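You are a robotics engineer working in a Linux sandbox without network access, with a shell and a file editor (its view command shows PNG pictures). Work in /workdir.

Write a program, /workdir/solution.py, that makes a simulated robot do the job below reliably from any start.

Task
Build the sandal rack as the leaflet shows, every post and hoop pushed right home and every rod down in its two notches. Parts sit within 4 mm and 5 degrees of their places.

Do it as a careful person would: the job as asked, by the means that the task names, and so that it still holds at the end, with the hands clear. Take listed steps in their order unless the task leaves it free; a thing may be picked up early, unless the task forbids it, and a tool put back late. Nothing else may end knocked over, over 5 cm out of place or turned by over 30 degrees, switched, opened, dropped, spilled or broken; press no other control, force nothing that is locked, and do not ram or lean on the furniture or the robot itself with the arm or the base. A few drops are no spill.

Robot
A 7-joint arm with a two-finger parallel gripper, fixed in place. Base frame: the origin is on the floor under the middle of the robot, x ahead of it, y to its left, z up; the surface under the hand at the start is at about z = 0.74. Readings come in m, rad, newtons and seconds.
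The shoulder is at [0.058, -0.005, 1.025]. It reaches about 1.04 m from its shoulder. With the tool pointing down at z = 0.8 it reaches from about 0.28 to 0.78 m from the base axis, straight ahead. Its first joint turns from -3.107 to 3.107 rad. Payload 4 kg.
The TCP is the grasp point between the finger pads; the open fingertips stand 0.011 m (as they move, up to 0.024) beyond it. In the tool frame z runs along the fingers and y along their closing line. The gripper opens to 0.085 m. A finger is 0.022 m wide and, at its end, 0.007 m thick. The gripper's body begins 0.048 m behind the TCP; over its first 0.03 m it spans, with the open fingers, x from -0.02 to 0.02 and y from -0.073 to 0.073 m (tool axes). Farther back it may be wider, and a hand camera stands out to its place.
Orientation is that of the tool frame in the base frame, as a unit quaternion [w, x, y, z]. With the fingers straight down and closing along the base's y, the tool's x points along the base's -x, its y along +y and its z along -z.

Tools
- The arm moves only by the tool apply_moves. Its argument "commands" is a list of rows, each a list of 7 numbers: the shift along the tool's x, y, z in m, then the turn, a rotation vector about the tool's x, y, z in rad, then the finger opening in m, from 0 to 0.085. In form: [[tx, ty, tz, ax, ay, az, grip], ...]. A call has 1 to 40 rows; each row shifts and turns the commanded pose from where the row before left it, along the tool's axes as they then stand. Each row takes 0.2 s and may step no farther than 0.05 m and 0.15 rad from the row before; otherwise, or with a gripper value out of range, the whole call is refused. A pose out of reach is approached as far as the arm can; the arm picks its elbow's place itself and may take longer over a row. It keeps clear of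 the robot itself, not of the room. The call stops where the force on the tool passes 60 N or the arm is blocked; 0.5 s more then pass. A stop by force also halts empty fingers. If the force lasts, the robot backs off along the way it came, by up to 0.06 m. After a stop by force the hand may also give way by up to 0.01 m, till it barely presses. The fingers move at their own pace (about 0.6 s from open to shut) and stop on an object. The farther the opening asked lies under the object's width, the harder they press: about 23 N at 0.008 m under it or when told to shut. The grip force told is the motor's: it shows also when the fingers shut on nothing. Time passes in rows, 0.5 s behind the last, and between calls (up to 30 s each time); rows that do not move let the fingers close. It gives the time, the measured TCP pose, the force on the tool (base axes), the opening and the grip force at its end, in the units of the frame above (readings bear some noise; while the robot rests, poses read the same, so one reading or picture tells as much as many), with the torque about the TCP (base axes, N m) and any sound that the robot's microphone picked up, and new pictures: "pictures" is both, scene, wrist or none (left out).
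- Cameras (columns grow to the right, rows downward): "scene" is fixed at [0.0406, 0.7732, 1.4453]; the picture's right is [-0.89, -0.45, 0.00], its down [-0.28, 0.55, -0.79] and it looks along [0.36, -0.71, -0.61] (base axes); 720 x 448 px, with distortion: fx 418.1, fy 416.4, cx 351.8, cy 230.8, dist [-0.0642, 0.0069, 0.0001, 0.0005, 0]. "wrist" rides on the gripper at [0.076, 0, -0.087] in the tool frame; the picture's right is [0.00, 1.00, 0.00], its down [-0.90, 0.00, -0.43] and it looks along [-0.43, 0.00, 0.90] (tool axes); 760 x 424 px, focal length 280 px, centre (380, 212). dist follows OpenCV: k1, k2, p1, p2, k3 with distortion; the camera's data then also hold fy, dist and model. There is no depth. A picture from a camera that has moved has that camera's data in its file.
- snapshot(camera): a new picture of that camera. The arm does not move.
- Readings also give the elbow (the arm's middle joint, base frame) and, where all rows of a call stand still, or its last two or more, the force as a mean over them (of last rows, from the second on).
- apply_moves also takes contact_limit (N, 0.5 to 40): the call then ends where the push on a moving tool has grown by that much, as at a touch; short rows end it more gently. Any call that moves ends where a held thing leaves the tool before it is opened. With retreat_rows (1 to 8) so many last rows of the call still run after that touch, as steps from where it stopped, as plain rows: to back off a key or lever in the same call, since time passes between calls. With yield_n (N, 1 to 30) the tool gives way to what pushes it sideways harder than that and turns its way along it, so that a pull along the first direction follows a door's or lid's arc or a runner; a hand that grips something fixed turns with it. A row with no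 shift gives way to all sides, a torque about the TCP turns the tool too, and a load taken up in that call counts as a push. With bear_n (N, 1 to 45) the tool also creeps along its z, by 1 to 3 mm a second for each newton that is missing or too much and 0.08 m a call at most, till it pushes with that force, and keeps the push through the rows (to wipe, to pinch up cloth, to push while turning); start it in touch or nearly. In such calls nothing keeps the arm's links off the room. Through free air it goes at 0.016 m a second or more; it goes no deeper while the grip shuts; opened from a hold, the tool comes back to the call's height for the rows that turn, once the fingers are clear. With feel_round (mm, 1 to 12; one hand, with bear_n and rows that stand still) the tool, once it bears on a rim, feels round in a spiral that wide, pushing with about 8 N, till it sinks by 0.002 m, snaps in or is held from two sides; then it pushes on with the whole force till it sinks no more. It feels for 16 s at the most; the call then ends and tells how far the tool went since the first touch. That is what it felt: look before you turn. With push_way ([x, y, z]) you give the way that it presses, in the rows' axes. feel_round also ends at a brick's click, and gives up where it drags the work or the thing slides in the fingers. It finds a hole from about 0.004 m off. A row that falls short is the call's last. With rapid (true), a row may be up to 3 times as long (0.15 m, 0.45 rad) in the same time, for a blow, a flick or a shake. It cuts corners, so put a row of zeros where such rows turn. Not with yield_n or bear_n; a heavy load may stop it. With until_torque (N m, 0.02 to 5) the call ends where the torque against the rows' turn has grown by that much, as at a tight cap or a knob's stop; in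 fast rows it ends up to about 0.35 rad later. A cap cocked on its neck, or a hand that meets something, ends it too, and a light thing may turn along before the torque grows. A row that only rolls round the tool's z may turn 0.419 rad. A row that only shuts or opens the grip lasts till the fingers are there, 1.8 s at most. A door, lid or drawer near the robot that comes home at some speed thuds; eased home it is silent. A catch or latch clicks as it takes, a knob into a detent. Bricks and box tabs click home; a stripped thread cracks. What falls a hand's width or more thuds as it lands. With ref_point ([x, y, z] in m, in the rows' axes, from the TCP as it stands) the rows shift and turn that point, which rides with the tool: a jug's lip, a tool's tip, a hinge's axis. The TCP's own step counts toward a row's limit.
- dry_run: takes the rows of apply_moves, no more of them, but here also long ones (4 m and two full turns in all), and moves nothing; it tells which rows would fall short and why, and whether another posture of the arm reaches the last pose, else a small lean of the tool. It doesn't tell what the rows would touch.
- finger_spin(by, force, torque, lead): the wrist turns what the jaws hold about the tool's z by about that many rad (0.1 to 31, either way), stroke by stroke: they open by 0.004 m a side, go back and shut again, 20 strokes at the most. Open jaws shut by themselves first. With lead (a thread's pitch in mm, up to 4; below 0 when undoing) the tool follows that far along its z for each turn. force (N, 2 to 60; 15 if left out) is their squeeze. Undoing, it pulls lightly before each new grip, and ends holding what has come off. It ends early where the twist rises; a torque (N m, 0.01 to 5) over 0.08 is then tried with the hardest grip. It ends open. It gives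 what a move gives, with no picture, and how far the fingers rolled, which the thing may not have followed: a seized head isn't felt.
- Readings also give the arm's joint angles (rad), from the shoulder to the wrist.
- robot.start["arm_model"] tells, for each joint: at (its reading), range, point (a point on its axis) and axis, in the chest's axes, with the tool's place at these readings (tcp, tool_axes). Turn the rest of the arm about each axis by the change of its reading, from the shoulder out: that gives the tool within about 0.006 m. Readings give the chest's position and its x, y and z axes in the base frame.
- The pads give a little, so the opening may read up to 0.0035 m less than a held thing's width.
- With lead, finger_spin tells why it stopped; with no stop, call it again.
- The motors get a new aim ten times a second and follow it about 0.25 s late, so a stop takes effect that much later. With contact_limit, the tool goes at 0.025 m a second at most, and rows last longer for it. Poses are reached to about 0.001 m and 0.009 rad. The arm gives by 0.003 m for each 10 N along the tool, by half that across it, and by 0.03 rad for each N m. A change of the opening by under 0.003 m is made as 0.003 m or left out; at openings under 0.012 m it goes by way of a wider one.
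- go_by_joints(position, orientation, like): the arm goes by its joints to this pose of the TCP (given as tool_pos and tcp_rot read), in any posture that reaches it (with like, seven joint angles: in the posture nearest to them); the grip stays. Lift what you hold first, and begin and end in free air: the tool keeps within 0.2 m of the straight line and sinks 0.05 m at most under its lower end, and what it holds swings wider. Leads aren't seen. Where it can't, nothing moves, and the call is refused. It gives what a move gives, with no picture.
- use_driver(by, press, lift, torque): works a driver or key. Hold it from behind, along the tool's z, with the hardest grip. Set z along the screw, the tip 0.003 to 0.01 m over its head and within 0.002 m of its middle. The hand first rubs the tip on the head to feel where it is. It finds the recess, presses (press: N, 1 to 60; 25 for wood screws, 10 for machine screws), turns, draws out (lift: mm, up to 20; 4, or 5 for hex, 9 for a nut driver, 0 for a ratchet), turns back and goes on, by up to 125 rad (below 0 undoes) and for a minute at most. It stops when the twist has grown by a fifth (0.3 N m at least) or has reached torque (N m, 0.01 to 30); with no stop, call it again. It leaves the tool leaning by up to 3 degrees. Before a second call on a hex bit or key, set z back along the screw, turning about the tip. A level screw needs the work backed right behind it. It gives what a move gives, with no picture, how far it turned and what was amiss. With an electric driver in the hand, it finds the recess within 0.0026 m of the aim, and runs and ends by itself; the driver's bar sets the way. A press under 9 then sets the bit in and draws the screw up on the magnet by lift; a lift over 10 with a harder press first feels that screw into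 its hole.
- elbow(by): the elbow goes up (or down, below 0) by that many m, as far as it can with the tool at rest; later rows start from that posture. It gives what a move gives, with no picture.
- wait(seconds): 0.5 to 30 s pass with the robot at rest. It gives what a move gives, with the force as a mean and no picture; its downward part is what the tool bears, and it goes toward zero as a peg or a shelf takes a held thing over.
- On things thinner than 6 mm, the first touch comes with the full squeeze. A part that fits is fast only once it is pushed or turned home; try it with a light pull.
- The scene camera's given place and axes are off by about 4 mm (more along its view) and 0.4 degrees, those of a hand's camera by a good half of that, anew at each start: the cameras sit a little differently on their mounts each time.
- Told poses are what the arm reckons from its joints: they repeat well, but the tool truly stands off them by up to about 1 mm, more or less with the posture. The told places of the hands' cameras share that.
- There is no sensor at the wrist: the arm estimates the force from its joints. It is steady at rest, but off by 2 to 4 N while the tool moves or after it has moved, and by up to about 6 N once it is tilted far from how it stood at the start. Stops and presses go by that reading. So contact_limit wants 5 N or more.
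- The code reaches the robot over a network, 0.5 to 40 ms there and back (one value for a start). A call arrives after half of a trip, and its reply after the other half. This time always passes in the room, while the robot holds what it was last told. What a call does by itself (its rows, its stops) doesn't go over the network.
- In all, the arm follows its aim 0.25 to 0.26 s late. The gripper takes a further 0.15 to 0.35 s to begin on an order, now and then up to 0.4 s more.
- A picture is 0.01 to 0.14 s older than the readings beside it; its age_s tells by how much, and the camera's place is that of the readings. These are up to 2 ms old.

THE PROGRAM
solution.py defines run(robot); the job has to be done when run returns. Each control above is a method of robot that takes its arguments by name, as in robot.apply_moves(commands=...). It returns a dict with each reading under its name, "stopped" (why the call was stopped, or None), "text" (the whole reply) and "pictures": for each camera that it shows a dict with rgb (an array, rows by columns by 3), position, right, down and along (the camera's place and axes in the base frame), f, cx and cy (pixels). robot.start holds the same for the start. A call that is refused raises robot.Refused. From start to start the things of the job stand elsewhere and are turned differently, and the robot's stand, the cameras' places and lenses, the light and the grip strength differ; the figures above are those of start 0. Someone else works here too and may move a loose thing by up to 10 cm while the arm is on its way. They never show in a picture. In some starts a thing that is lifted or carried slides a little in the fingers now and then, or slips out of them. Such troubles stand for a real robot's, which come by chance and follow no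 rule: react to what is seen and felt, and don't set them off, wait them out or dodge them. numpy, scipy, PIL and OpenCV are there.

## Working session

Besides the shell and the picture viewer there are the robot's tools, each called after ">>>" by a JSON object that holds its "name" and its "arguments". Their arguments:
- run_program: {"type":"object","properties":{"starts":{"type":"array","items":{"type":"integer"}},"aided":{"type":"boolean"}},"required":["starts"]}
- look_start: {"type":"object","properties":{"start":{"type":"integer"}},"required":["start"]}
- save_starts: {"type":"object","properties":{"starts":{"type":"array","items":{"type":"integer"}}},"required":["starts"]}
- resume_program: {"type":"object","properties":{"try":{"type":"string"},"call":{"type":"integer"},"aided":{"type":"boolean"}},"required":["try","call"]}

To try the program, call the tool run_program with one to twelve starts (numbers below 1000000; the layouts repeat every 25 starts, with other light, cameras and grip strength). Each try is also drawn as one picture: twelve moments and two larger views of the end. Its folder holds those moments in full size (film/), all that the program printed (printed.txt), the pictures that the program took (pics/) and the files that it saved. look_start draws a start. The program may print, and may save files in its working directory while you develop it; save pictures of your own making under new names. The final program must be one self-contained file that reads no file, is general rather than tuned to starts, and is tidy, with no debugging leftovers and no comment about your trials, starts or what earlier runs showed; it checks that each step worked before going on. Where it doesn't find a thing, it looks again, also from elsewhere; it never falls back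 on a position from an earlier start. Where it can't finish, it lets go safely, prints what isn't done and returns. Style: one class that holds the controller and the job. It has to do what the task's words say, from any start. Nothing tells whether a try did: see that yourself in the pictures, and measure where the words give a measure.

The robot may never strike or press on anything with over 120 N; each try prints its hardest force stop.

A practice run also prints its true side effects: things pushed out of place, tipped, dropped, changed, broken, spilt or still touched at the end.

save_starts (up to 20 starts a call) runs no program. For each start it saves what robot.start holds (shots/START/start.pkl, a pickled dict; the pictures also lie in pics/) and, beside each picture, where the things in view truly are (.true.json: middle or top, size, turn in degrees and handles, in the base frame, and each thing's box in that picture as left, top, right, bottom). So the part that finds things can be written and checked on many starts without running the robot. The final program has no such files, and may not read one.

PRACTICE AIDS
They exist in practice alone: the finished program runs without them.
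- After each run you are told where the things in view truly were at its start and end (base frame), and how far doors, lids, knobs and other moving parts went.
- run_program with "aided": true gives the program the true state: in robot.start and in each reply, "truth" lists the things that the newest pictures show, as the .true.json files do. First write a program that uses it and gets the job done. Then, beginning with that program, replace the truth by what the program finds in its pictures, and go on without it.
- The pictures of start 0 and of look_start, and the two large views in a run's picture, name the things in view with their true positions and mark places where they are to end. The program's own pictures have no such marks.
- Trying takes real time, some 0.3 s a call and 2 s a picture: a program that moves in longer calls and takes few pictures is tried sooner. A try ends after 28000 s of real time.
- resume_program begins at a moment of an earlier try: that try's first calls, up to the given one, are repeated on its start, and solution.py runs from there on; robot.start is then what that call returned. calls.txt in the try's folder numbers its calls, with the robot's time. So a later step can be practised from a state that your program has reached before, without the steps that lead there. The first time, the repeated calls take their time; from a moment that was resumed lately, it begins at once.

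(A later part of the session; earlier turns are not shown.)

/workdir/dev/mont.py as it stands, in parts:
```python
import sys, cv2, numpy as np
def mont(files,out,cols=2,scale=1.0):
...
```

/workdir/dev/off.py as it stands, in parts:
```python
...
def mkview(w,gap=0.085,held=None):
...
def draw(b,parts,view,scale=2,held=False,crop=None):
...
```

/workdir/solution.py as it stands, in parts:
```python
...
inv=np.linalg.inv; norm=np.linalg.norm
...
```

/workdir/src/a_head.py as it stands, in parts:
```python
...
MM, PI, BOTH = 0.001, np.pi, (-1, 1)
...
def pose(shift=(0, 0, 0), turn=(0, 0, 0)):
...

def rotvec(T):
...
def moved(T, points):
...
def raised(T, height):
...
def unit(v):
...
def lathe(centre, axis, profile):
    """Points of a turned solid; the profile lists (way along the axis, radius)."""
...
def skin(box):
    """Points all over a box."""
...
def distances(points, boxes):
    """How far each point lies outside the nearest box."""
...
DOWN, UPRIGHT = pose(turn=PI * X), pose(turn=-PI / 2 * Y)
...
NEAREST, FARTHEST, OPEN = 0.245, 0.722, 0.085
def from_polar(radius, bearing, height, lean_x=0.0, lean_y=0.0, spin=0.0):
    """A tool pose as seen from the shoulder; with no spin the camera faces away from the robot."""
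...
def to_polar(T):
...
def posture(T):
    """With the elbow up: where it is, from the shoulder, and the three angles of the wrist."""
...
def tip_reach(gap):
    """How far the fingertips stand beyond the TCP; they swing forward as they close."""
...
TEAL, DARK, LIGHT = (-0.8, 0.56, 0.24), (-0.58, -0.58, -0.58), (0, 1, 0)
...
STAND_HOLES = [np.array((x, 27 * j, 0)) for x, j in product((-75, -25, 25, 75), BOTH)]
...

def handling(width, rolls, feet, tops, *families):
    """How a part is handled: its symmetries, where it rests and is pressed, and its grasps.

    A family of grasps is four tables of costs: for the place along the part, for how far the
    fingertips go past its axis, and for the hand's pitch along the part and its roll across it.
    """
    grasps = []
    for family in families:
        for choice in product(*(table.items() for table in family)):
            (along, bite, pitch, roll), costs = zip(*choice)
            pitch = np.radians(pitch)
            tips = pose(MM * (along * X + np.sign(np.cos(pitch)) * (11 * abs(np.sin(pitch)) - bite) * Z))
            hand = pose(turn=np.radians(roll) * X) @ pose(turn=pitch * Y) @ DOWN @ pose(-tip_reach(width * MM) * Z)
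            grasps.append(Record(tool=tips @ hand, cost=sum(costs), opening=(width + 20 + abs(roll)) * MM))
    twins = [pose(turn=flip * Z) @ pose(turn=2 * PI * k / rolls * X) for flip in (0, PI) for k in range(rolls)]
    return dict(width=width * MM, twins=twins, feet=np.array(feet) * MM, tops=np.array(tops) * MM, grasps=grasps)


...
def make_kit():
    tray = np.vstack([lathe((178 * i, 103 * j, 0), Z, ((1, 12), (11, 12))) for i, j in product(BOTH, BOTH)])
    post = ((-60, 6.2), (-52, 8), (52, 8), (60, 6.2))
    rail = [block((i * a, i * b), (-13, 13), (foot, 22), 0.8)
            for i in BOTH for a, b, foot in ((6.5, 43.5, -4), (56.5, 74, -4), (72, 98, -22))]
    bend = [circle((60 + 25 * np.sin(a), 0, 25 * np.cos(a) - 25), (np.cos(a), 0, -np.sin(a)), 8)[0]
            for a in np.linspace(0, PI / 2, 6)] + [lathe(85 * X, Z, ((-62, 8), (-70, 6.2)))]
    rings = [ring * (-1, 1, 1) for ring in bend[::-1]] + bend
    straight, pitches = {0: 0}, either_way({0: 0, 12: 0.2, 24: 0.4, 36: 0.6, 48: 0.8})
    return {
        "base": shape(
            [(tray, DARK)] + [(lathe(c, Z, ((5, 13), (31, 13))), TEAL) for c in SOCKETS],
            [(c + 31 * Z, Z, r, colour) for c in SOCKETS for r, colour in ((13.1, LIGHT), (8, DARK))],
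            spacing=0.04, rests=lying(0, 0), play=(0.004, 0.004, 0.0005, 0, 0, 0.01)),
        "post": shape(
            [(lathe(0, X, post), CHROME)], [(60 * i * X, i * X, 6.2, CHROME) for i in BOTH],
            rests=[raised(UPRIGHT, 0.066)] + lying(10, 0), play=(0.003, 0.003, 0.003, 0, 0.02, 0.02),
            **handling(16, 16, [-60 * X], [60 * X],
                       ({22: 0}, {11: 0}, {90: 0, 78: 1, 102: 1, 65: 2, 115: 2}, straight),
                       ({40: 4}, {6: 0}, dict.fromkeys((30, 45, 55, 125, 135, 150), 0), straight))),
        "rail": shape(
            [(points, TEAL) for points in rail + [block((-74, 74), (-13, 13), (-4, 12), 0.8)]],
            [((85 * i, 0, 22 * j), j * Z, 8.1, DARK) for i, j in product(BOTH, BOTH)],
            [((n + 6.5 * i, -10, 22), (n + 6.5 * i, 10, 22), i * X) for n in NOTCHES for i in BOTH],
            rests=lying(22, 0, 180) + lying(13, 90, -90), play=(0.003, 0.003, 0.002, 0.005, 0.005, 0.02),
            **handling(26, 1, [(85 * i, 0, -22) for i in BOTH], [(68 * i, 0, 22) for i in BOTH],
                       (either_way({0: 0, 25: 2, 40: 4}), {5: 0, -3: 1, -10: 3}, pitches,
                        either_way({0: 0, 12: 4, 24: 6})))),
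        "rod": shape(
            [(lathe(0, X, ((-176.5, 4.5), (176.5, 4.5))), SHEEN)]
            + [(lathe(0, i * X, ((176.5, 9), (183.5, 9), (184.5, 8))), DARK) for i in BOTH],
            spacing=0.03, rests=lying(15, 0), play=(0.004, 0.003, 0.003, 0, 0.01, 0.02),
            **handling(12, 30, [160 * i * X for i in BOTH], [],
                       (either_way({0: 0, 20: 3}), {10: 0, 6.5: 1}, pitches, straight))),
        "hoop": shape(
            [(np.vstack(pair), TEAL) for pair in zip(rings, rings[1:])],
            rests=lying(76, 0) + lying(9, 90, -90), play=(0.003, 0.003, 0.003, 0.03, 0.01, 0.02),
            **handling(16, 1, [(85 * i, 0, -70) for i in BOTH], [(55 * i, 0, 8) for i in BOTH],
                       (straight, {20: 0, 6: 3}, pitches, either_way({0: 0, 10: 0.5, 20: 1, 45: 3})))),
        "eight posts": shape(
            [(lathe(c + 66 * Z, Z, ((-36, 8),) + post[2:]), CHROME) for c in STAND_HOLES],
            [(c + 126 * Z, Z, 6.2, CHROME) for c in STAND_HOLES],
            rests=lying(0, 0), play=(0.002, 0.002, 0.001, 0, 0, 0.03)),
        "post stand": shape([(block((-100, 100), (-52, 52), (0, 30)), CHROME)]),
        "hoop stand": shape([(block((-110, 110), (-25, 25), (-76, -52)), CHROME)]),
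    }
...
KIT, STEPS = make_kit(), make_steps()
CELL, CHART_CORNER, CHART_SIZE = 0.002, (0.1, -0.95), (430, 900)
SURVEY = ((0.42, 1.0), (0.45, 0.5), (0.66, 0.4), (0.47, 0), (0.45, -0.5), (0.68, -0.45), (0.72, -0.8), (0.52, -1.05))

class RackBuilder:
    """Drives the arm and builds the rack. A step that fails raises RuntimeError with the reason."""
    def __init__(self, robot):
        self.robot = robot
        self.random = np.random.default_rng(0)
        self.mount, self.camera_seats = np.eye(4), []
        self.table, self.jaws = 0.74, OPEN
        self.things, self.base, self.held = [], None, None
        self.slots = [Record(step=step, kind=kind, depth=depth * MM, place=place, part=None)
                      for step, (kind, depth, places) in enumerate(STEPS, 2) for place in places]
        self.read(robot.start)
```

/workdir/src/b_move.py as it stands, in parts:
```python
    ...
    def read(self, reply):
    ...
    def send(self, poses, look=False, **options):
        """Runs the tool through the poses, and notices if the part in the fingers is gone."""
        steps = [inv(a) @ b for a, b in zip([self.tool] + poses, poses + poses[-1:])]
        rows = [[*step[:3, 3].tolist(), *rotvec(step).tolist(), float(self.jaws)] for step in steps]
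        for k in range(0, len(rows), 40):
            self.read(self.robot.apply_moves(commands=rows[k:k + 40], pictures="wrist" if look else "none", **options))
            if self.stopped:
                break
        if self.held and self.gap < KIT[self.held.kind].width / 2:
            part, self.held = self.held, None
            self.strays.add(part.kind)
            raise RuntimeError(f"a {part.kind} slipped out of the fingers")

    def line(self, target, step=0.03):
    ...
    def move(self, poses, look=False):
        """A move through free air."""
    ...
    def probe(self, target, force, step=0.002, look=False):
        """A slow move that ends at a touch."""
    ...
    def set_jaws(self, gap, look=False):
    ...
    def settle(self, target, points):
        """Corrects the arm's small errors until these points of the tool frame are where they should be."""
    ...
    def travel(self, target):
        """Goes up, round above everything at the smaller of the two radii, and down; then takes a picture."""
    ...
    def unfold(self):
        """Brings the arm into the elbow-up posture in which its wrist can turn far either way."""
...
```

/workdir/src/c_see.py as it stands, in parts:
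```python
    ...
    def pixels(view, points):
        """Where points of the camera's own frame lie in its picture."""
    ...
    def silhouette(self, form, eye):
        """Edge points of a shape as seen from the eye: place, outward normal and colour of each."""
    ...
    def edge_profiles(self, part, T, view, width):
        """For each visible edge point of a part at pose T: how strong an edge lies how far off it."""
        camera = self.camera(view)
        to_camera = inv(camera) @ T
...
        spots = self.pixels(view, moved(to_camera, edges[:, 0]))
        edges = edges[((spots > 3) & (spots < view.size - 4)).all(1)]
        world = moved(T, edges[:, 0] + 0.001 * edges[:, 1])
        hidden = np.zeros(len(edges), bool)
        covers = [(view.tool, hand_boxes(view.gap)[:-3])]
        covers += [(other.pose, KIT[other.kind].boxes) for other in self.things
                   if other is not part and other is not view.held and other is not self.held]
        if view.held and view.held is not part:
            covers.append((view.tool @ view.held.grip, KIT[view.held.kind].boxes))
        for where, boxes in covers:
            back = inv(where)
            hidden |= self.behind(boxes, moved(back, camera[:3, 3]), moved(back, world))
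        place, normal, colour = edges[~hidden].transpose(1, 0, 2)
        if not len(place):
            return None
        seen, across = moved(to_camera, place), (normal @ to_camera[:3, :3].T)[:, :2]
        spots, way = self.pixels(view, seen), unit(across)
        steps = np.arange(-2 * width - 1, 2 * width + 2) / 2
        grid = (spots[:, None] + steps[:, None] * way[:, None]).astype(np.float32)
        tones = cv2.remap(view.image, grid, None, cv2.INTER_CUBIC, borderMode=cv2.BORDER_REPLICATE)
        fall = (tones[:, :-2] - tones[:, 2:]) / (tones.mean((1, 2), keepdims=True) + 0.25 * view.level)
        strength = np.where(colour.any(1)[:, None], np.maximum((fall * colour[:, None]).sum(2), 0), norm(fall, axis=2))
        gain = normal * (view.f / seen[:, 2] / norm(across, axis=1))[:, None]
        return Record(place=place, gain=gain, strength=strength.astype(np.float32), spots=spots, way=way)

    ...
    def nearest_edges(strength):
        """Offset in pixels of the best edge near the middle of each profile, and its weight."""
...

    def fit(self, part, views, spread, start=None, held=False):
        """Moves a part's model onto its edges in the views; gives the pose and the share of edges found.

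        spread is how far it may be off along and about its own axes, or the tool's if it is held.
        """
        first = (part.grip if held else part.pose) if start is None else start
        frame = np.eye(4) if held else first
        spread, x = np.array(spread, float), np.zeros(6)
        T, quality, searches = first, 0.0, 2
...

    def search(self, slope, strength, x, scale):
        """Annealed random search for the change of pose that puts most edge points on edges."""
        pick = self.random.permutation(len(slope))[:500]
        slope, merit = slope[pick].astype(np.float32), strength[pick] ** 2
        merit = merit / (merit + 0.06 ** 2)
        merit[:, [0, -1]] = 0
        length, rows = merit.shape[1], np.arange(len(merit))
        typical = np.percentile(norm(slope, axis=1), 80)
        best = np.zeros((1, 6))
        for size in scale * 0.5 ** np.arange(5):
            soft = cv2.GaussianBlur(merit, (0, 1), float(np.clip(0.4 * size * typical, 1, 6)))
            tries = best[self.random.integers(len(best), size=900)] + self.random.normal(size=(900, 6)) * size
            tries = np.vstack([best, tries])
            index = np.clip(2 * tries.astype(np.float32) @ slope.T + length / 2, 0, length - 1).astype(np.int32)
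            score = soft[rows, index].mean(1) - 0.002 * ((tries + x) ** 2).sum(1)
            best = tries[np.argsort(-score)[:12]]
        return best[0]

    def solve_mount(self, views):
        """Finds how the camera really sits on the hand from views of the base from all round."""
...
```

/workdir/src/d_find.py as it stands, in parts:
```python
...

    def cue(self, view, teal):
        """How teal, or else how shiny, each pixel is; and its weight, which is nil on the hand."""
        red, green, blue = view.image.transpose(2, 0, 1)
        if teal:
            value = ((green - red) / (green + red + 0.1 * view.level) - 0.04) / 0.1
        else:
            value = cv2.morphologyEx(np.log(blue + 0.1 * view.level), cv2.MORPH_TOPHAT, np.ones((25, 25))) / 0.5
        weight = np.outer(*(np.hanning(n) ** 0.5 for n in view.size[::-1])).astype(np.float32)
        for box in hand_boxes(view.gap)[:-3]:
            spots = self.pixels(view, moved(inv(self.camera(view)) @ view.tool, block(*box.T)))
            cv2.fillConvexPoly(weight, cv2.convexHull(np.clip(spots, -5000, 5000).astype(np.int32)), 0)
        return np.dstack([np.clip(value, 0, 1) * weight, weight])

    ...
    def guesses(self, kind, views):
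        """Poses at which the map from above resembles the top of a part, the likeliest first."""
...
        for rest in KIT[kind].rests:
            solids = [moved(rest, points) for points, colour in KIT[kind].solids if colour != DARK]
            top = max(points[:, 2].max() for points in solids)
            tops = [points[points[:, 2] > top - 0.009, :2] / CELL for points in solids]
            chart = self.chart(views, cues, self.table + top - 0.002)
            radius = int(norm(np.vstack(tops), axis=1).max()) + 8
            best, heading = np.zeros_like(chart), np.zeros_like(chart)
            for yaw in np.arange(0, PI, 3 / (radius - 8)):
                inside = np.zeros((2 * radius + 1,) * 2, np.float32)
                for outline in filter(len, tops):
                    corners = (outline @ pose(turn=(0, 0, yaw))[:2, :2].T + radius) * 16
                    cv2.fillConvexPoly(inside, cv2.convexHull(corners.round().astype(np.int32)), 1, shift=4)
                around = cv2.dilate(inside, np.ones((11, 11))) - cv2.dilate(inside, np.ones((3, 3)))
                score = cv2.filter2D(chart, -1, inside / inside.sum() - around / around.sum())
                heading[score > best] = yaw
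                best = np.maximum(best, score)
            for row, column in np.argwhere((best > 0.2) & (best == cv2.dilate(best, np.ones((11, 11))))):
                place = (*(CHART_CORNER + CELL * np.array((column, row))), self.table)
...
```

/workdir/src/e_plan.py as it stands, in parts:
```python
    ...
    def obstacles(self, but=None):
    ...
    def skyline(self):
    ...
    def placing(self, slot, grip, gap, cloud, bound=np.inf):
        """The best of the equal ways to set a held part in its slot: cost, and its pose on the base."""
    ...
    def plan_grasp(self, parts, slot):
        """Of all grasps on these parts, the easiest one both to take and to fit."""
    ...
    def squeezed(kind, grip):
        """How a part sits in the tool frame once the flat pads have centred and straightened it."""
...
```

```bash
cd /workdir; python3 - <<'E'
p='/workdir/src/a_head.py'; s=open(p).read()
s=s.replace("""({22: 0}, {11: 0}, {90: 0, 78: 1, 102: 1, 65: 2, 115: 2}, straight),
                       ({40: 4}""","""({22: 0}, {11: 0}, {90: 0, 78: 1, 102: 1}, straight),
                       ({26: 2}, {17: 0}, dict.fromkeys((54, 66, 114, 126), 0), straight),
                       ({40: 6}""")
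s=s.replace("play=(0.004, 0.003, 0.003, 0, 0.01, 0.02)","play=(0.004, 0.003, 0.003, 0, 0.02, 0.02)").replace("play=(0.004, 0.004, 0.0005, 0, 0, 0.01)","play=(0.004, 0.004, 0, 0, 0, 0.015)")
s=s.replace("def handling(width, rolls, feet, tops, *families)","def handling(count, width, rolls, feet, tops, *families)").replace("return dict(width=width * MM, twins=twins, feet=np.array(feet) * MM, tops=np.array(tops) * MM, grasps=grasps)","return dict(count=count, width=width * MM, twins=twins, grasps=grasps,\n                feet=np.array(feet) * MM, tops=np.array(tops) * MM)")
s=s.replace("handling(16, 16,","handling(8, 16, 16,").replace("handling(26, 1,","handling(4, 26, 1,").replace("handling(12, 30, [160 * i * X for i in BOTH], [],","handling(6, 12, 30, [160 * i * X for i in BOTH], [160 * i * X for i in BOTH],").replace("handling(16, 1,","handling(2, 16, 1,")
open(p,'w').write(s)

p='/workdir/src/b_move.py'; s=open(p).read()
s=s.replace("            self.strays.add(part.kind)\n","")
open(p,'w').write(s)

p='/workdir/src/c_see.py'; s=open(p).read()
a=s.index("    def fit(self"); b=s.index("    def search(")
s=s[:a]+'''    def fit(self, part, views, play=None, start=None, riders=()):
        """Moves a part's model onto its edges in the views; gives the pose and the share of edges found.

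        play is how far it may be off along and about its own axes. For the held part, the pose and the
        play are in the tool frame. riders are slots whose parts move with it and lend it their edges.
        """
        held = part is self.held
        first = start if start is not None else part.grip if held else part.pose
        frame = np.eye(4) if held else first
        members = [(part, np.eye(4))] + [(slot.part, slot.place) for slot in riders]
        play, x, T, quality = np.array(play or KIT[part.kind].play), np.zeros(6), first, 0.0
        for width in (30, 10, 3, 3, 3):
            slope, strength = [], []
            for (member, place), view in product(members, views):
                edges = self.edge_profiles(member, view.tool @ T if held else T @ place, view, width)
                if edges:
                    local = inv(frame) @ T @ place
                    gain = edges.gain @ local[:3, :3].T
                    slope.append(np.c_[gain, np.cross(moved(local, edges.place), gain)] * play)
                    strength.append(edges.strength)
            if sum(map(len, slope)) < 20:
                return first, 0.0
            slope, strength = np.vstack(slope), np.vstack(strength)
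            if width > 3:
                x = x + self.search(slope, strength, x, width / 30)
            else:
                offset, weight = self.nearest_edges(strength)
                change = np.zeros(6)
                for _ in range(4):
                    w = weight / (1 + ((offset - slope @ change) / 0.6) ** 2) ** 2
                    change = np.linalg.solve(slope.T * w @ slope + np.eye(6), slope.T * w @ offset - x)
                x = x + change
                quality = float(np.mean((weight > 0.25) & (abs(offset - slope @ change) < 1.0)))
            T = frame @ pose((x * play)[:3], (x * play)[3:]) @ inv(frame) @ first
        return T, quality

'''+s[b:]
s=s.replace("""                   if other is not part and other is not view.held and other is not self.held]""","""                   if other is not part and other is not view.held]""")
s=s.replace("""        edges = self.silhouette(KIT[part.kind], inv(to_camera)[:3, 3])
""","""        rough = self.pixels(view, moved(to_camera, KIT[part.kind].skin[::3]))
        if not ((rough > 0) & (rough < view.size)).all(1).any():
            return None
        edges = self.silhouette(KIT[part.kind], inv(to_camera)[:3, 3])
""")
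open(p,'w').write(s)

p='/workdir/src/d_find.py'; s=open(p).read()
s=s.replace('''    def cue(self, view, teal):
        """How teal, or else how shiny, each pixel is; and its weight, which is nil on the hand."""''','''    def cue(self, view, colour):
        """How teal, dark or shiny each pixel is; and its weight, which is nil on the hand."""''')
s=s.replace("        if teal:\n","        if colour == TEAL:\n").replace("""        else:
            value = cv2.morph""","""        elif colour == DARK:
            value = np.minimum(0.2 - (red - blue) / (red + blue + 1), 1 - red / np.percentile(red, 75)) / 0.1
        else:
            value = cv2.morph""")
s=s.replace("""        cues, found = [self.cue(view, KIT[kind].solids[-1][1] == TEAL) for view in views], []""","""        colour = KIT[kind].solids[0][1]
        cues, found = [self.cue(view, colour) for view in views], []""")
s=s.replace("for points, colour in KIT[kind].solids if colour != DARK]","for points, own in KIT[kind].solids if own == colour]")
s+='''
    def find(self, kind, views, count, poses=None):
        """Adds up to so many things of a kind, where its outline fits well and nothing known lies."""
        def vacant(T):
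            parts = [thing for thing in self.things if hasattr(KIT[thing.kind], "grasps")]
            return all(distances(moved(inv(p.pose), [T[:3, 3]]), KIT[p.kind].boxes)[0] > 0.004 for p in parts)

        if poses is None:
            poses = [T for _, T in self.guesses(kind, views)] if count > 0 else []
        matches, found = [], []
        for T in list(filter(vacant, poses))[:300 if kind == "post" else 10 + 8 * count]:
            thing = Record(kind=kind, pose=T, views=views, failures=0, quality=1)
            for _ in range(2):
                if thing.quality > 0.35:
                    thing.pose, thing.quality = self.fit(thing, views)
            matches.append(thing)
        for thing in sorted(matches, key=lambda match: -match.quality):
            if len(found) < count and thing.quality > 0.55 and vacant(thing.pose):
                found.append(thing)
                self.things.append(thing)
        return found

    def forget(self, thing):
        self.things = [other for other in self.things if other is not thing]

    def loose(self, kind):
        return [t for t in self.things if t.kind == kind and all(slot.part is not t for slot in self.slots)]

    def missing(self, kind):
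        return KIT[kind].count - sum(thing.kind == kind for thing in self.things)

    def look_round(self):
        """Pictures of the whole table, each time from slightly other places."""
        self.rounds += 1
        shift = np.sin(2.4 * self.rounds)
        height = max(self.table + 0.31, self.skyline() + 0.08)
        self.jaws = 0 if self.held else OPEN
        stations = SURVEY if to_polar(self.tool)[1] > 0 else SURVEY[::-1]
        return [self.travel(from_polar(radius - 0.03 * abs(shift), bearing + 0.15 * shift, height, 0, -0.44))
                for radius, bearing in stations]

    def find_base(self):
        """Finds the base, and on it how the camera sits; gives the pictures of the table."""
        views, self.things = self.look_round(), []
        for self.base in self.find("base", views, 1):
            radius, bearing = to_polar(self.base.pose @ DOWN)[:2]
            near = [self.travel(from_polar(radius, bearing, self.table + height, spin=spin))
                    for spin, height in ((2.2, 0.22), (0.75, 0.19), (-0.75, 0.19), (-2.2, 0.22))]
            if self.solve_mount(near + views) and self.solve_mount(near + views):
                return views
        self.base = None
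        raise RuntimeError("the base was not found")

    def take_stock(self):
        """Looks over the table, keeps what still lies where it lay, and searches for the rest."""
        if self.base:
            views = self.look_round()
            self.measure_rack(views, search=True)
        else:
            views = self.find_base()
        if self.missing("post") == KIT["post"].count:
            for pattern in self.find("eight posts", views, 1):
                pattern.kind = "post stand"
                self.find("post", views, 8, [pattern.pose @ pose(MM * c) @ KIT["post"].rests[0] for c in STAND_HOLES])
        for kind in ("hoop", "rail", "rod", "post"):
            for part in self.loose(kind):
                (part.pose, quality), part.views = self.fit(part, views), views
                if quality < 0.5:
                    self.forget(part)
            for part in self.find(kind, views, self.missing(kind)):
                if kind == "hoop" and part.pose[2, 2] > 0.9:
                    self.things.append(Record(kind="hoop stand", pose=part.pose))

    def measure_rack(self, views, search=False):
        """Measures the base together with the rails on it. It slides easily, so this is done often."""
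        rails = [slot for slot in self.slots if slot.part and slot.kind == "rail"]
        T, quality = self.fit(self.base, views, riders=rails)
        if quality < 0.5 and search:
            starts = [guess @ twin for _, guess in self.guesses("base", views)[:3] for twin in KIT["rail"].twins]
            starts = [start for start in starts if start[:3, 0] @ T[:3, 0] > 0]
            fits = [self.fit(self.base, views, start=start, riders=rails) for start in starts]
            T, quality = max(fits + [(T, quality)], key=lambda result: result[1])
        if quality < 0.45:
            raise RuntimeError("the base is not where it was")
        self.base.pose = T
        for slot in self.slots:
            if slot.part:
                slot.part.pose = T @ slot.place
'''
open(p,'w').write(s)
p='/workdir/src/a_head.py'; s=open(p).read()
s=s.replace("self.table, self.jaws = 0.74, OPEN","self.table, self.jaws, self.rounds = 0.74, OPEN, -1")
open(p,'w').write(s)
E
cat > src/f_job.py <<'E'

    # ---------------------------------------------------------------- handling a part

    @staticmethod
    def backed_off(tool, way):
        """A pose upward from a grasp, along the faces of the pads."""
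        return pose(way * unit(Z - tool[2, 1] * tool[:3, 1])) @ tool

    def take(self, slot):
        """Picks a part for the slot, after making sure that it still lies where it was seen."""
        plan = self.plan_grasp(self.loose(slot.kind), slot)
        part, form = plan.part, KIT[slot.kind]
        part.pose = part.pose @ plan.twin
        self.jaws = plan.grasp.opening
        view = self.travel(self.backed_off(part.pose @ plan.grasp.tool, 0.07))
        seen, quality = self.fit(part, [view], tuple(np.array(form.play) / 3))
        if quality < 0.4 or norm((seen - part.pose)[:2, 3]) > 0.005:
            raise RuntimeError(f"a {part.kind} is not where it was")
        part.pose = self.fit(part, part.views + [view, view])[0]
        part.failures += 1
        grasp = part.pose @ plan.grasp.tool
        for _ in range(2):
            self.probe(grasp, 8, 0.005)
            if not self.stopped:
                break
        if norm((self.tool - grasp)[:3, 3]) > 0.005:
            raise RuntimeError(f"the hand met something on its way to a {part.kind}")
        if not self.stopped:
            self.settle(grasp, [0 * Z])
        self.set_jaws(0, look=True)
        if abs(self.gap - form.width) > plan.grasp.opening - form.width - 0.016:
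            raise RuntimeError(f"the fingers missed a {part.kind}")
        part.grip, part.opening = self.squeezed(part.kind, inv(self.tool) @ part.pose), form.width + 0.02
        self.held = part
        self.forget(part)
        self.probe(raised(self.tool, 0.04), 30, 0.004, look=True)

    def measure_grip(self):
        """Finds the held part in the last picture: it may have slid or swung between the pads."""
        part = self.held
        if part.kind == "rod":
            return
        loll = 0.1 if part.kind == "hoop" else 0.01
        best, quality = self.fit(part, [self.view], (0.0005, 0.0005, 0.001, loll / 2, 0.005, 0.005))
        quality += 0.05
        for slide, swung in product((-0.008, 0, 0.008, 0.016, 0.024), (-0.2, 0, 0.2)):
            start = pose(-slide * self.tool[2, :3] * (1, 0, 1), swung * Y) @ part.grip
            grip, score = self.fit(part, [self.view], (0.002, 0.0005, 0.003, loll, 0.06, 0.005), start)
            if score > quality:
                best, quality = grip, score
        if quality > 0.4:
            part.grip = best

    def errors(self, slot, T, points):
        """How far points of a part at pose T are from where they belong."""
        return moved(T, points) - moved(self.base.pose @ slot.place, points)

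    def tool_over(self, slot, height, offset=(0, 0)):
        return pose((*offset, height)) @ self.base.pose @ slot.place @ inv(self.held.grip)

    def insert(self, slot):
        """Lines the held part up with its slot, feels for the way in, and pushes it home."""
        part, feet = self.held, KIT[slot.kind].feet
        _, place = self.placing(slot, part.grip, part.opening, self.obstacles())
        if place is None:
            raise RuntimeError(f"the {part.kind} is held in a way in which it can't be fitted")
        slot.place = place
        views = [self.travel(self.tool_over(slot, slot.depth + 0.04))]
        self.measure_grip()
        self.measure_rack(views)
        self.move(self.line(self.tool_over(slot, slot.depth + 0.012), 0.012), look=True)
        self.measure_grip()
        self.measure_rack(views + [self.view])
        for offset in PECKS:
            self.settle(self.tool_over(slot, slot.depth + 0.003, offset), moved(part.grip, feet))
            self.probe(raised(self.tool, -0.011), 5, look=True)
            self.measure_grip()
            if self.errors(slot, self.tool @ part.grip, feet)[:, 2].max() < slot.depth - 0.004:
                break
            self.move(self.line(raised(self.tool, 0.006)))
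        else:
            raise RuntimeError(f"a {part.kind} would not go in")
        for _ in range(3):
            proud = self.errors(slot, self.tool @ part.grip, feet)[:, 2].mean()
            if proud < 0.001:
                break
            self.probe(raised(self.tool, -proud - 0.004), 12, 0.003, look=True)

    def let_go(self):
        part, self.held = self.held, None
        part.pose = self.tool @ part.grip
        self.things.append(part)
        self.set_jaws(part.opening)
        self.move(self.line(self.backed_off(self.tool, 0.06), 0.015), look=True)
        return part

    def inspect(self, slot, part):
        """Measures a fitted part from two sides; gives how far it is aside and how far it stands proud."""
        form, first = KIT[part.kind], self.view
        top = moved(self.base.pose @ slot.place, form.tops).mean(0)
        radius, bearing, height = to_polar(pose(top) @ DOWN)[:3]
        spin = to_polar(self.tool)[5]
        part.views = [first, self.travel(from_polar(radius, bearing, height + 0.1, spin=spin - np.sign(spin) * PI / 2))]
        self.measure_rack(part.views)
        part.pose, quality = self.fit(part, part.views, start=self.base.pose @ slot.place)
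        if quality < 0.45:
            raise RuntimeError(f"a {part.kind} did not stay in its place")
        errors = self.errors(slot, part.pose, form.tops)
        return norm(errors[:, :2].mean(0)), errors[:, 2].max()

    def press(self, part):
        """Pushes on the top of a part with the closed fingertips."""
        self.jaws = 0
        for top in moved(part.pose, KIT[part.kind].tops):
            touch = from_polar(*to_polar(pose(top + tip_reach(0) * Z) @ DOWN)[:3])
            self.travel(raised(touch, 0.01))
            self.probe(raised(touch, -0.03), 35)
            self.move(self.line(raised(self.tool, 0.04), 0.015), look=True)

    def fill(self, slot):
        if not self.held:
            self.take(slot)
        self.insert(slot)
        part = self.let_go()
        aside, proud = self.inspect(slot, part)
        if proud > 0.002 and aside < 0.004 and part.kind != "rod":
            self.press(part)
            aside, proud = self.inspect(slot, part)
        if aside > 0.0035 or proud > 0.003:
            raise RuntimeError(f"a {part.kind} sits {aside / MM:.0f} mm aside and {proud / MM:.0f} mm high")
        slot.part = part

    # ---------------------------------------------------------------- the job

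    def build(self):
        self.unfold()
        self.take_stock()
        for slot in self.slots:
            self.fill(slot)
E
cat > src/z_tail.py <<'E'


def run(robot):
    RackBuilder(robot).build()
E
sed -i 's/^SURVEY = /PECKS = [(0, 0)] + [p[:2] for k in (1, 2) for p in circle(0, Z, 0.0014 * k, 6 * k)[0]]\nSURVEY = /' src/a_head.py
cat > dev/hooks.py <<'E'


# ======== dev hooks
import pickle, time, traceback, os
np.set_printoptions(suppress=True, precision=1, linewidth=200)
LOG = dict(views=[], fits=[], events=[], truth=[])
OUT = []
def say(*a): OUT.append(' '.join(map(str, a)))
def d6(A, B): return np.r_[(A - B)[:3, 3] * 1e3, rotvec(A @ inv(B)) * 1e3].round(1).tolist()
def wrap(name, after=None, before=None):
    f = getattr(RackBuilder, name)
    def g(s, *a, **k):
        c = before(s, *a, **k) if before else None
        r = f(s, *a, **k)
        if after: after(s, c, r, *a, **k)
        return r
    setattr(RackBuilder, name, g)
def a_read(s, c, r, reply):
    s.reply = reply; s.calls = getattr(s, 'calls', -1) + 1
    p = (reply.get('pictures') or {}).get('wrist')
    if p:
        s.view.id = len(LOG['views'])
        LOG['views'].append(dict(jpg=cv2.imencode('.jpg', p['rgb'], [cv2.IMWRITE_JPEG_QUALITY, 97, cv2.IMWRITE_JPEG_SAMPLING_FACTOR, cv2.IMWRITE_JPEG_SAMPLING_FACTOR_444])[1], told=s.view.told, tool=s.view.tool, gap=s.gap, f=p['f'], centre=s.view.centre, call=s.calls,
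            held=s.held and (s.held.kind, s.held.grip), truth=reply.get('truth')))
    snd = [l for l in reply['text'].split('\n') if 'sound' in l or 'heard' in l or 'microphone' in l]
    if snd: say('    SOUND', s.calls, snd)
    if reply['stopped'] and 'as was asked' not in reply['stopped']: say('    STOP', s.calls, reply['stopped'][:200], np.array(reply['joint angles']))
wrap('read', a_read)
def a_fit(s, c, r, part, views, play=None, start=None, riders=()):
    s.lastfit = r
    if not getattr(s, 'quiet', 0):
        LOG['fits'].append(dict(kind=part.kind, views=[v.id for v in views], play=play, start=c, result=r, held=part is s.held, mount=s.mount, table=s.table, riders=[(x.part.kind, x.place) for x in riders],
            things=[(t.kind, t.pose, t is part or any(x.part is t for x in riders)) for t in s.things], grip=s.held and s.held.grip))
        say('    fit', len(LOG['fits']) - 1, part.kind, [v.id for v in views][-3:], d6(r[0], c), round(r[1], 2))
wrap('fit', a_fit, lambda s, part, views, play=None, start=None, riders=(): start if start is not None else part.grip if part is s.held else part.pose)
def hush(s, *a, **k): s.quiet = getattr(s, 'quiet', 0) + 1; return s.held and s.held.grip
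def a_find(s, c, r, kind, views, count, poses=None):
    s.quiet -= 1
    if count: say('  find', kind, count, [(t.pose[:3, 3] * 1e3).round().astype(int).tolist() + [round(t.quality, 2)] for t in r], 'views', views[0].id)
wrap('find', a_find, hush)
def a_mount(s, c, r, views): s.quiet -= 1; say('  mount', r, d6(s.mount, np.eye(4)), s.base.pose[:3, 3] * 1e3)
wrap('solve_mount', a_mount, hush)
def a_grip(s, c, r, *a):
    s.quiet -= 1
    LOG['events'].append(dict(what='grip', kind=s.held.kind, view=s.view.id, before=c, after=s.held.grip, mount=s.mount, things=[(t.kind, t.pose) for t in s.things]))
    f = KIT[s.held.kind].feet
    say('    grip v', s.view.id, d6(s.held.grip, c), 'feet', ((moved(s.held.grip, f) - moved(c, f)) * 1e3).round(1).tolist(), r and round(r, 2))
wrap('measure_grip', a_grip, hush)
def a_probe(s, c, r, target, force, *a, **k): say('    probe', s.calls, force, 'left', (s.tool - target)[:3, 3] * 1e3, 'z', round(s.tool[2, 3] * 1e3, 1), 'F', s.reply['wrist_force'], 'stop' if s.stopped else '', 'gap', s.gap)
wrap('probe', a_probe)
def a_settle(s, c, r, target, points): say('    settle', s.calls - c, ((moved(s.tool, points) - moved(target, points)) * 1e3).round(1).tolist())
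wrap('settle', a_settle, lambda s, *a: s.calls)
def a_plan(s, c, r, *a):
    T = r.part.pose @ r.twin @ r.grasp.tool
    say('    plan', r.part.pose[:3, 3] * 1e3, 'g', r.grasp.cost, 'cost', round(r.cost, 1), 'tilt', round(np.degrees(np.arccos(min(1, -T[2, 2])))), np.array(posture(T)[1]))
wrap('plan_grasp', a_plan)
def b_fill(s, slot):
    i = [x is slot for x in s.slots].index(True)
    if i >= STOP_AT: raise KeyboardInterrupt
    say('SLOT', i, slot.kind, 'call', s.calls, 'view', len(LOG['views']), 't', s.reply['time'])
wrap('fill', None, b_fill)
def a_inspect(s, c, r, slot, part):
    say('  inspect', np.array(r) * 1e3)
    s.marks = getattr(s, 'marks', []) + [f'{slot.kind[:2]}{r[0] * 1e3:.1f}/{r[1] * 1e3:.1f}']
    T = s.reply.get('truth') or []
    for t in T:
        if t['name'] == 'rack base' or t['name'].endswith(slot.kind) and norm(np.array(t['centre']) - part.pose[:3, 3]) < 0.04: say('    TRUE', t['name'], t['centre'], t['yaw'], t['tilt'], t['foot_top_z'])
wrap('inspect', a_inspect)
def run(robot):
    t0 = time.time(); s = RackBuilder(robot)
    try: s.build()
    except KeyboardInterrupt: pass
    except BaseException: say(traceback.format_exc()); print(traceback.format_exc()[-500:])
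    print('filled', sum(bool(x.part) for x in s.slots), 'calls', s.calls, 'views', len(LOG['views']), 'real', round(time.time() - t0), 'cpu', round(time.process_time()), *getattr(s, 'marks', []))
    open('trace.txt', 'w').write('\n'.join(OUT) + '\n'); pickle.dump(LOG, open('log.pkl', 'wb'))
E
cat > dev/build.sh <<'E'
#!/bin/bash
# usage: build.sh [STOP_AT]  (dev build with hooks) | build.sh final
cd /workdir; cat src/*.py > solution.py
if [ "$1" != final ]; then cat dev/hooks.py >> solution.py; echo "STOP_AT = ${1:-99}" >> solution.py; fi
python3 -c "import ast;ast.parse(open('solution.py').read());exec(open('solution.py').read())"; wc -l solution.py
E
chmod +x dev/build.sh; dev/build.sh
cat > dev/t10.py <<'E'
from off import *
for st in (14,17,18,21,523,1011):
    L=pickle.load(open(f'/workdir/runs/009_start{st}/log.pkl','rb'))
    b=RackBuilder(Record(start=L['start']))
    V={k:mkview(o['pictures']['wrist']) for k,o in L.items()}; SV=[V[f'sv{i}'] for i in range(8)]
    print(st,[round(float(s),2) for s,T in b.guesses('base',SV)[:4]])
    seq=iter(SV+[V[f'ca{i}'] for i in range(4)]); b.travel=lambda T: next(seq)
    t=time.time(); b.take_stock(); print('  ',round(time.time()-t),' '.join(f'{t.kind}{getattr(t,"quality",0)*100:.0f}' for t in b.things))
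E
cd dev; python3 t10.py
```

```text
983 solution.py
14 [0.73, 0.39, 0.33, 0.31]
   25 base63 post stand82 post89 post86 post85 post84 post84 post80 post71 post70 hoop77 hoop70 hoop stand0 hoop stand0 rail89 rail88 rail88 rail83 rod72 rod71 rod70 rod65 rod65 rod62
17 [0.88, 0.45, 0.41, 0.41]Traceback (most recent call last):
  File "/workdir/dev/t10.py", line 8, in <module>
    t=time.time(); b.take_stock(); print('  ',round(time.time()-t),' '.join(f'{t.kind}{getattr(t,"quality",0)*100:.0f}' for t in b.things))
                   ~~~~~~~~~~~~^^
  File "<string>", line 659, in take_stock
  File "<string>", line 651, in find_base
RuntimeError: the base was not found
```

```bash
cd /workdir/dev; cat > t11.py <<'E'
from off import *
ims=[]
for st in (17,523):
    L=pickle.load(open(f'/workdir/runs/009_start{st}/log.pkl','rb'))
    b=RackBuilder(Record(start=L['start']))
    V={k:mkview(o['pictures']['wrist']) for k,o in L.items()}; SV=[V[f'sv{i}'] for i in range(8)]; CA=[V[f'ca{i}'] for i in range(4)]
    b.base=Record(kind='base',pose=b.guesses('base',SV)[0][1]); b.things=[b.base]
    for i in range(2): b.base.pose,q=b.fit(b.base,SV); print(q)
    print(b.solve_mount(CA+SV),b.solve_mount(CA+SV),[round(b.fit(b.base,[v])[1],2) for v in SV+CA])
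    ims+=[draw(b,[(b.base,b.base.pose)],V[k],3)[y:y+600,x:x+800] for k,x,y in(('sv4',350,380),('ca1',500,150))]
mont(ims,'/workdir/pics/a.png',2)
E
python3 t11.py
```

```text
0.48601864181091875
0.4826897470039947
True True [0.86, 0.93, 0.83, 0.96, 0.98, 1.0, 0.9, 0.89, 0.79, 0.81, 0.8, 0.85]
0.7442857142857143
0.7428571428571429
True True [0.89, 0.86, 0.91, 0.88, 0.95, 0.94, 0.0, 0.84, 0.87, 0.84, 0.81, 0.85]
```

View /workdir/pics/a.png

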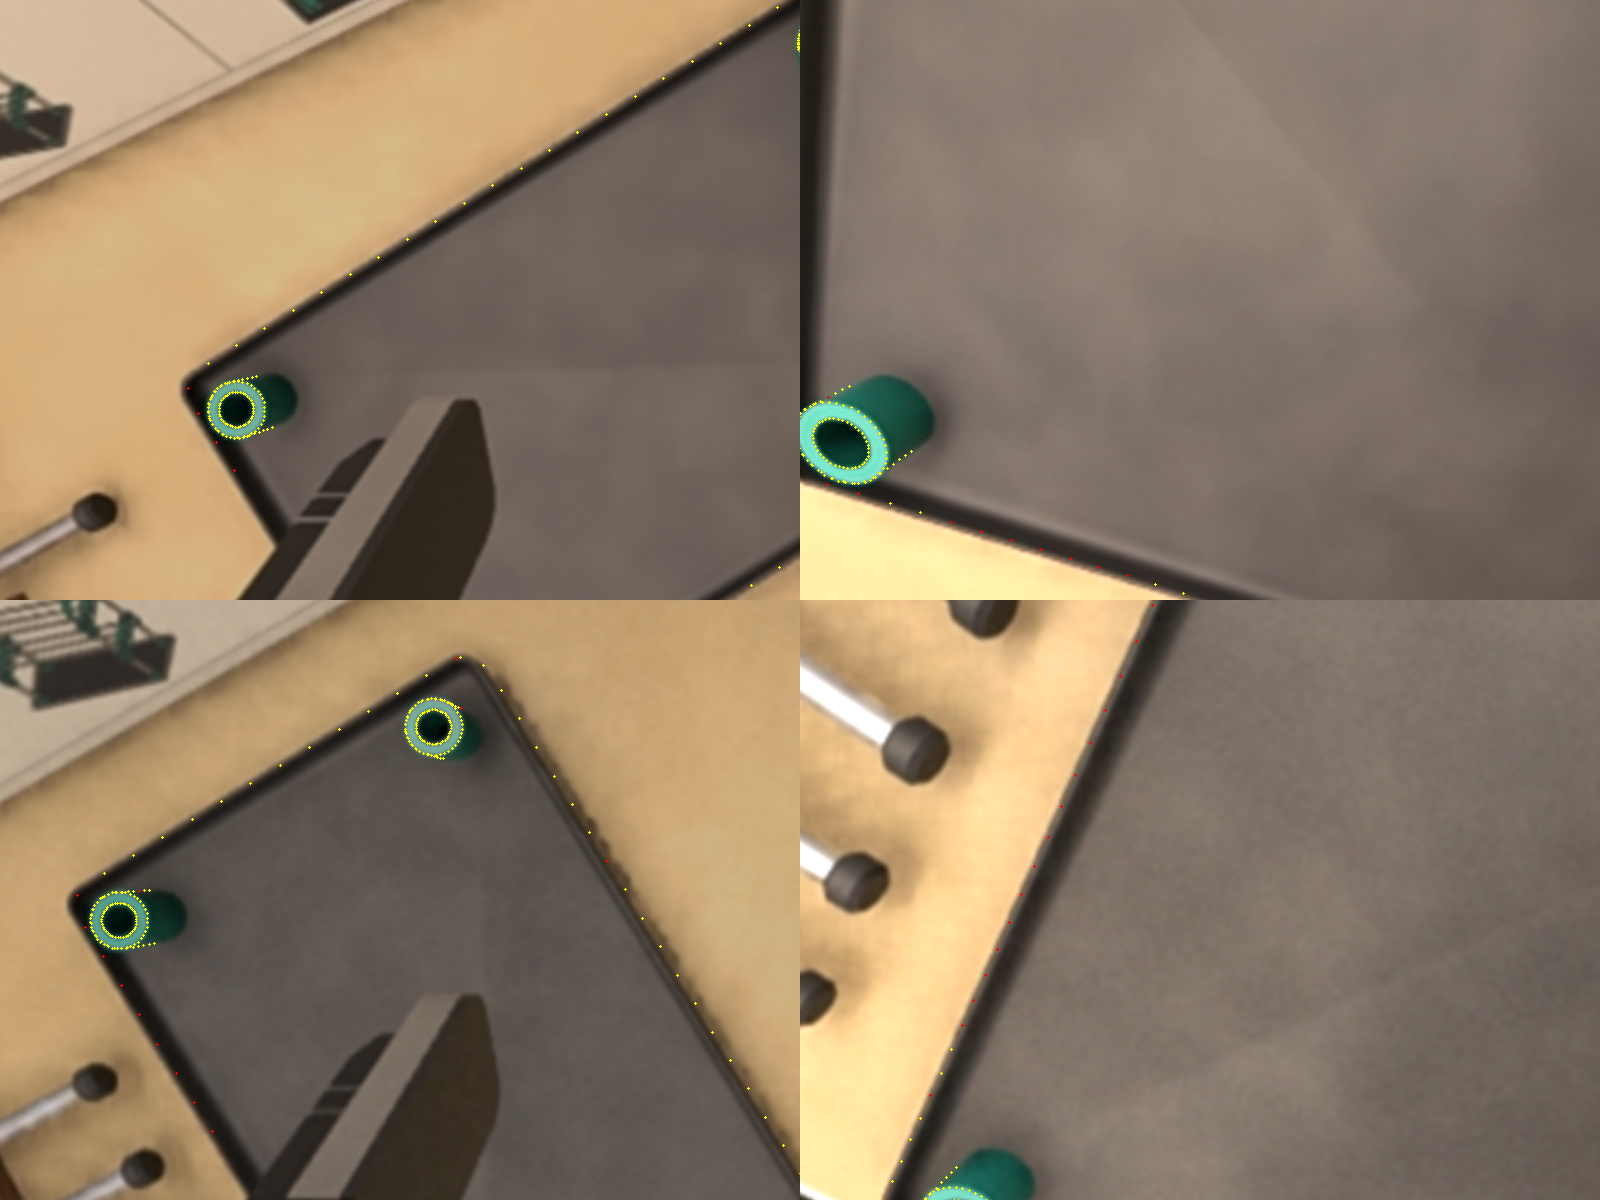

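```bash
cd /workdir/dev; cat > t12.py <<'E'
from off import *
for st in (14,17,18,21,523,1011):
    L=pickle.load(open(f'/workdir/runs/009_start{st}/log.pkl','rb'))
    b=RackBuilder(Record(start=L['start']))
    V={k:mkview(o['pictures']['wrist']) for k,o in L.items()}; SV=[V[f'sv{i}'] for i in range(8)]; CA=[V[f'ca{i}'] for i in range(4)]
    b.base=Record(kind='base',pose=b.guesses('base',SV)[0][1]); b.things=[b.base]
    b.base.pose,q=b.fit(b.base,SV); b.solve_mount(CA+SV),b.solve_mount(CA+SV)
    A=[];B=[]
    for v in SV+CA:
        e=b.edge_profiles(b.base,b.base.pose,v,4)
        if not e: continue
        o,w=b.nearest_edges(e.strength); k=(abs(e.place[:,2]-0.011)<1e-4)&(w>0.9)&((abs(e.place[:,0])>.1899)|(abs(e.place[:,1])>.1149))
        A.append(np.c_[abs(e.gain[k,0]),abs(e.gain[k,1]),e.gain[k,2]]);B.append(o[k])
    A=np.vstack(A);B=np.concatenate(B); x=np.linalg.lstsq(A,B,rcond=None)[0]; print(st,x*1e3,np.std(A@x-B),len(B))
E
python3 t12.py
```

```text
14 [-0.14 -0.35  2.69] 0.4444122822697185 470
17 [-0.56  0.05  2.49] 0.7343002717835834 475
18 [-2.29 -0.71  4.95] 0.5264353531406172 453
21 [-1.28 -0.02  3.28] 0.6345898593415493 397
523 [-1.02 -0.01  3.11] 0.7385226225050008 423
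1011 [-0.28 -0.03  2.86] 0.5998617432340305 406
```

```bash
cd /workdir; python3 - <<'E'
p='/workdir/src/a_head.py'; s=open(p).read()
s=s.replace("lathe((178 * i, 103 * j, 0), Z, ((1, 12), (11, 12)))","lathe((182 * i, 107 * j, 0), Z, ((1, 8), (13, 8)))")
open(p,'w').write(s)
p='/workdir/src/d_find.py'; s=open(p).read()
s=s.replace("""        views, self.things = self.look_round(), []
        for self.base in self.find("base", views, 1):
            radius""","""        views = self.look_round()
        for _, guess in self.guesses("base", views)[:2]:
            self.base = Record(kind="base", pose=guess)
            self.base.pose, self.things = self.fit(self.base, views)[0], [self.base]
            radius""")
open(p,'w').write(s)
E
cd dev; python3 t10.py; ./build.sh
```

```text
14 [0.73, 0.39, 0.33, 0.31]
   25 base0 post stand82 post89 post86 post85 post85 post84 post80 post74 post71 hoop78 hoop73 hoop stand0 hoop stand0 rail88 rail87 rail86 rail85 rod72 rod70 rod67 rod64 rod62 rod57
17 [0.88, 0.45, 0.42, 0.41]
   24 base0 post stand87 post96 post95 post94 post92 post88 post86 post86 post86 hoop91 hoop91 hoop stand0 hoop stand0 rail96 rail94 rail91 rail89 rod75 rod74 rod74 rod73 rod73 rod68
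18 [0.92, 0.57, 0.41, 0.37]
   29 base0 post stand86 post97 post92 post91 post89 post89 post87 post86 post79 hoop89 hoop89 hoop stand0 hoop stand0 rail95 rail92 rail90 rail88 rod83 rod83 rod78 rod75 rod73 rod71
21 [0.82, 0.52, 0.37, 0.37]
   24 base0 post stand86 post91 post91 post91 post88 post87 post84 post83 post83 hoop91 hoop89 hoop stand0 hoop stand0 rail95 rail95 rail94 rail89 rod77 rod76 rod73 rod70 rod70 rod63
523 [0.87, 0.39, 0.39, 0.39]
   24 base0 post stand85 post94 post87 post87 post87 post85 post83 post83 post78 hoop90 hoop88 hoop stand0 hoop stand0 rail94 rail93 rail92 rail92 rod75 rod75 rod74 rod69 rod69 rod68
1011 [0.83, 0.5, 0.37, 0.36]
   22 base0 post stand84 post91 post88 post87 post84 post82 post80 post77 post75 hoop90 hoop86 hoop stand0 hoop stand0 rail93 rail93 rail89 rail89 rod73 rod72 rod71 rod70 rod68 rod65
985 solution.py
```

>>> {"name": "run_program", "arguments": {"starts": [3], "aided": true}}

```text
start 3: the program ran to its end; ended at 327 s after 125 calls; force stops 0; side effects: none; picture: runs/010_start3/film.png
truly, at the start (base frame, m): rack base middle [0.537, -0.11, 0.755], turned -83.0 degrees; short post middle [0.383, -0.395, 0.806], turned -90.0 degrees; short post middle [0.383, -0.445, 0.806], turned -90.0 degrees; short post middle [0.383, -0.495, 0.806], turned -90.0 degrees; short post middle [0.383, -0.545, 0.806], turned -90.0 degrees; side rail middle [0.617, -0.362, 0.762], turned -84.0 degrees; side rail middle [0.635, -0.43, 0.762], turned -86.0 degrees; shelf rod middle [0.327, 0.322, 0.749], turned -87.0 degrees; shelf rod middle [0.39, 0.306, 0.758], turned -90.0 degrees; shelf rod middle [0.458, 0.34, 0.758], turned -90.0 degrees; short post middle [0.437, -0.395, 0.806], turned -90.0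 degrees; short post middle [0.437, -0.445, 0.806], turned -90.0 degrees; short post middle [0.437, -0.495, 0.806], turned -90.0 degrees; short post middle [0.437, -0.545, 0.806], turned -90.0 degrees; side rail middle [0.677, -0.536, 0.762], turned 75.0 degrees; side rail middle [0.512, -0.607, 0.762], turned 161.0 degrees
truly, at the end (base frame, m): rack base middle [0.536, -0.111, 0.755], turned -83.0 degrees; short post middle [0.64, -0.259, 0.805], turned -61.0 degrees; short post middle [0.383, -0.445, 0.806], turned -90.0 degrees; short post middle [0.383, -0.495, 0.806], turned -90.0 degrees; side rail middle [0.556, -0.269, 0.867], turned -83.0 degrees; side rail middle [0.517, 0.048, 0.867], turned -83.0 degrees; shelf rod middle [0.327, 0.322, 0.749], turned -87.0 degrees; shelf rod middle [0.389, 0.306, 0.758], turned -89.0 degrees; shelf rod middle [0.458, 0.34, 0.758], turned -90.0 degrees; short post middle [0.471, -0.28, 0.805], turned -38.0 degrees; short post middle [0.437, -0.445, 0.806], turned -90.0 degrees; short post middle [0.437, -0.495, 0.806], turned -90.0 degrees; short post middle [0.433, 0.038, 0.805], turned -16.0 degrees; side rail middle [0.677, -0.536, 0.762], turned 75.0 degrees; side rail middle [0.512, -0.607, 0.762], turned 161.0 degrees; shelf rod middle [0.503, 0.34, 0.758], turned -90.0 degrees
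obe(raised(self.tool, 0.04), 30, 0.004, look=True)
    ~~~~~~~~~~^^^^^^^^^^^^^^^^^^^^^^^^^^^^^^^^^^^^^^^^^^^^^^^
  File "solution.py", line 923, in g
    r = f(s, *a, **k)
  File "solution.py", line 315, in probe
    self.send(self.line(target, step), look, contact_limit=force)
    ~~~~~~~~~^^^^^^^^^^^^^^^^^^^^^^^^^^^^^^^^^^^^^^^^^^^^^^^^^^^^
  File "solution.py", line 300, in send
    raise RuntimeError(f"a {part.kind} slipped out of the fingers")
RuntimeError: a rod slipped out of the fingers

filled 6 calls 125 views 109 real 260 cpu 42 po0.3/0.5 po0.2/-0.1 po0.2/-0.0 po0.1/-0.5 ra0.6/-0.3 ra0.2/0.1
```

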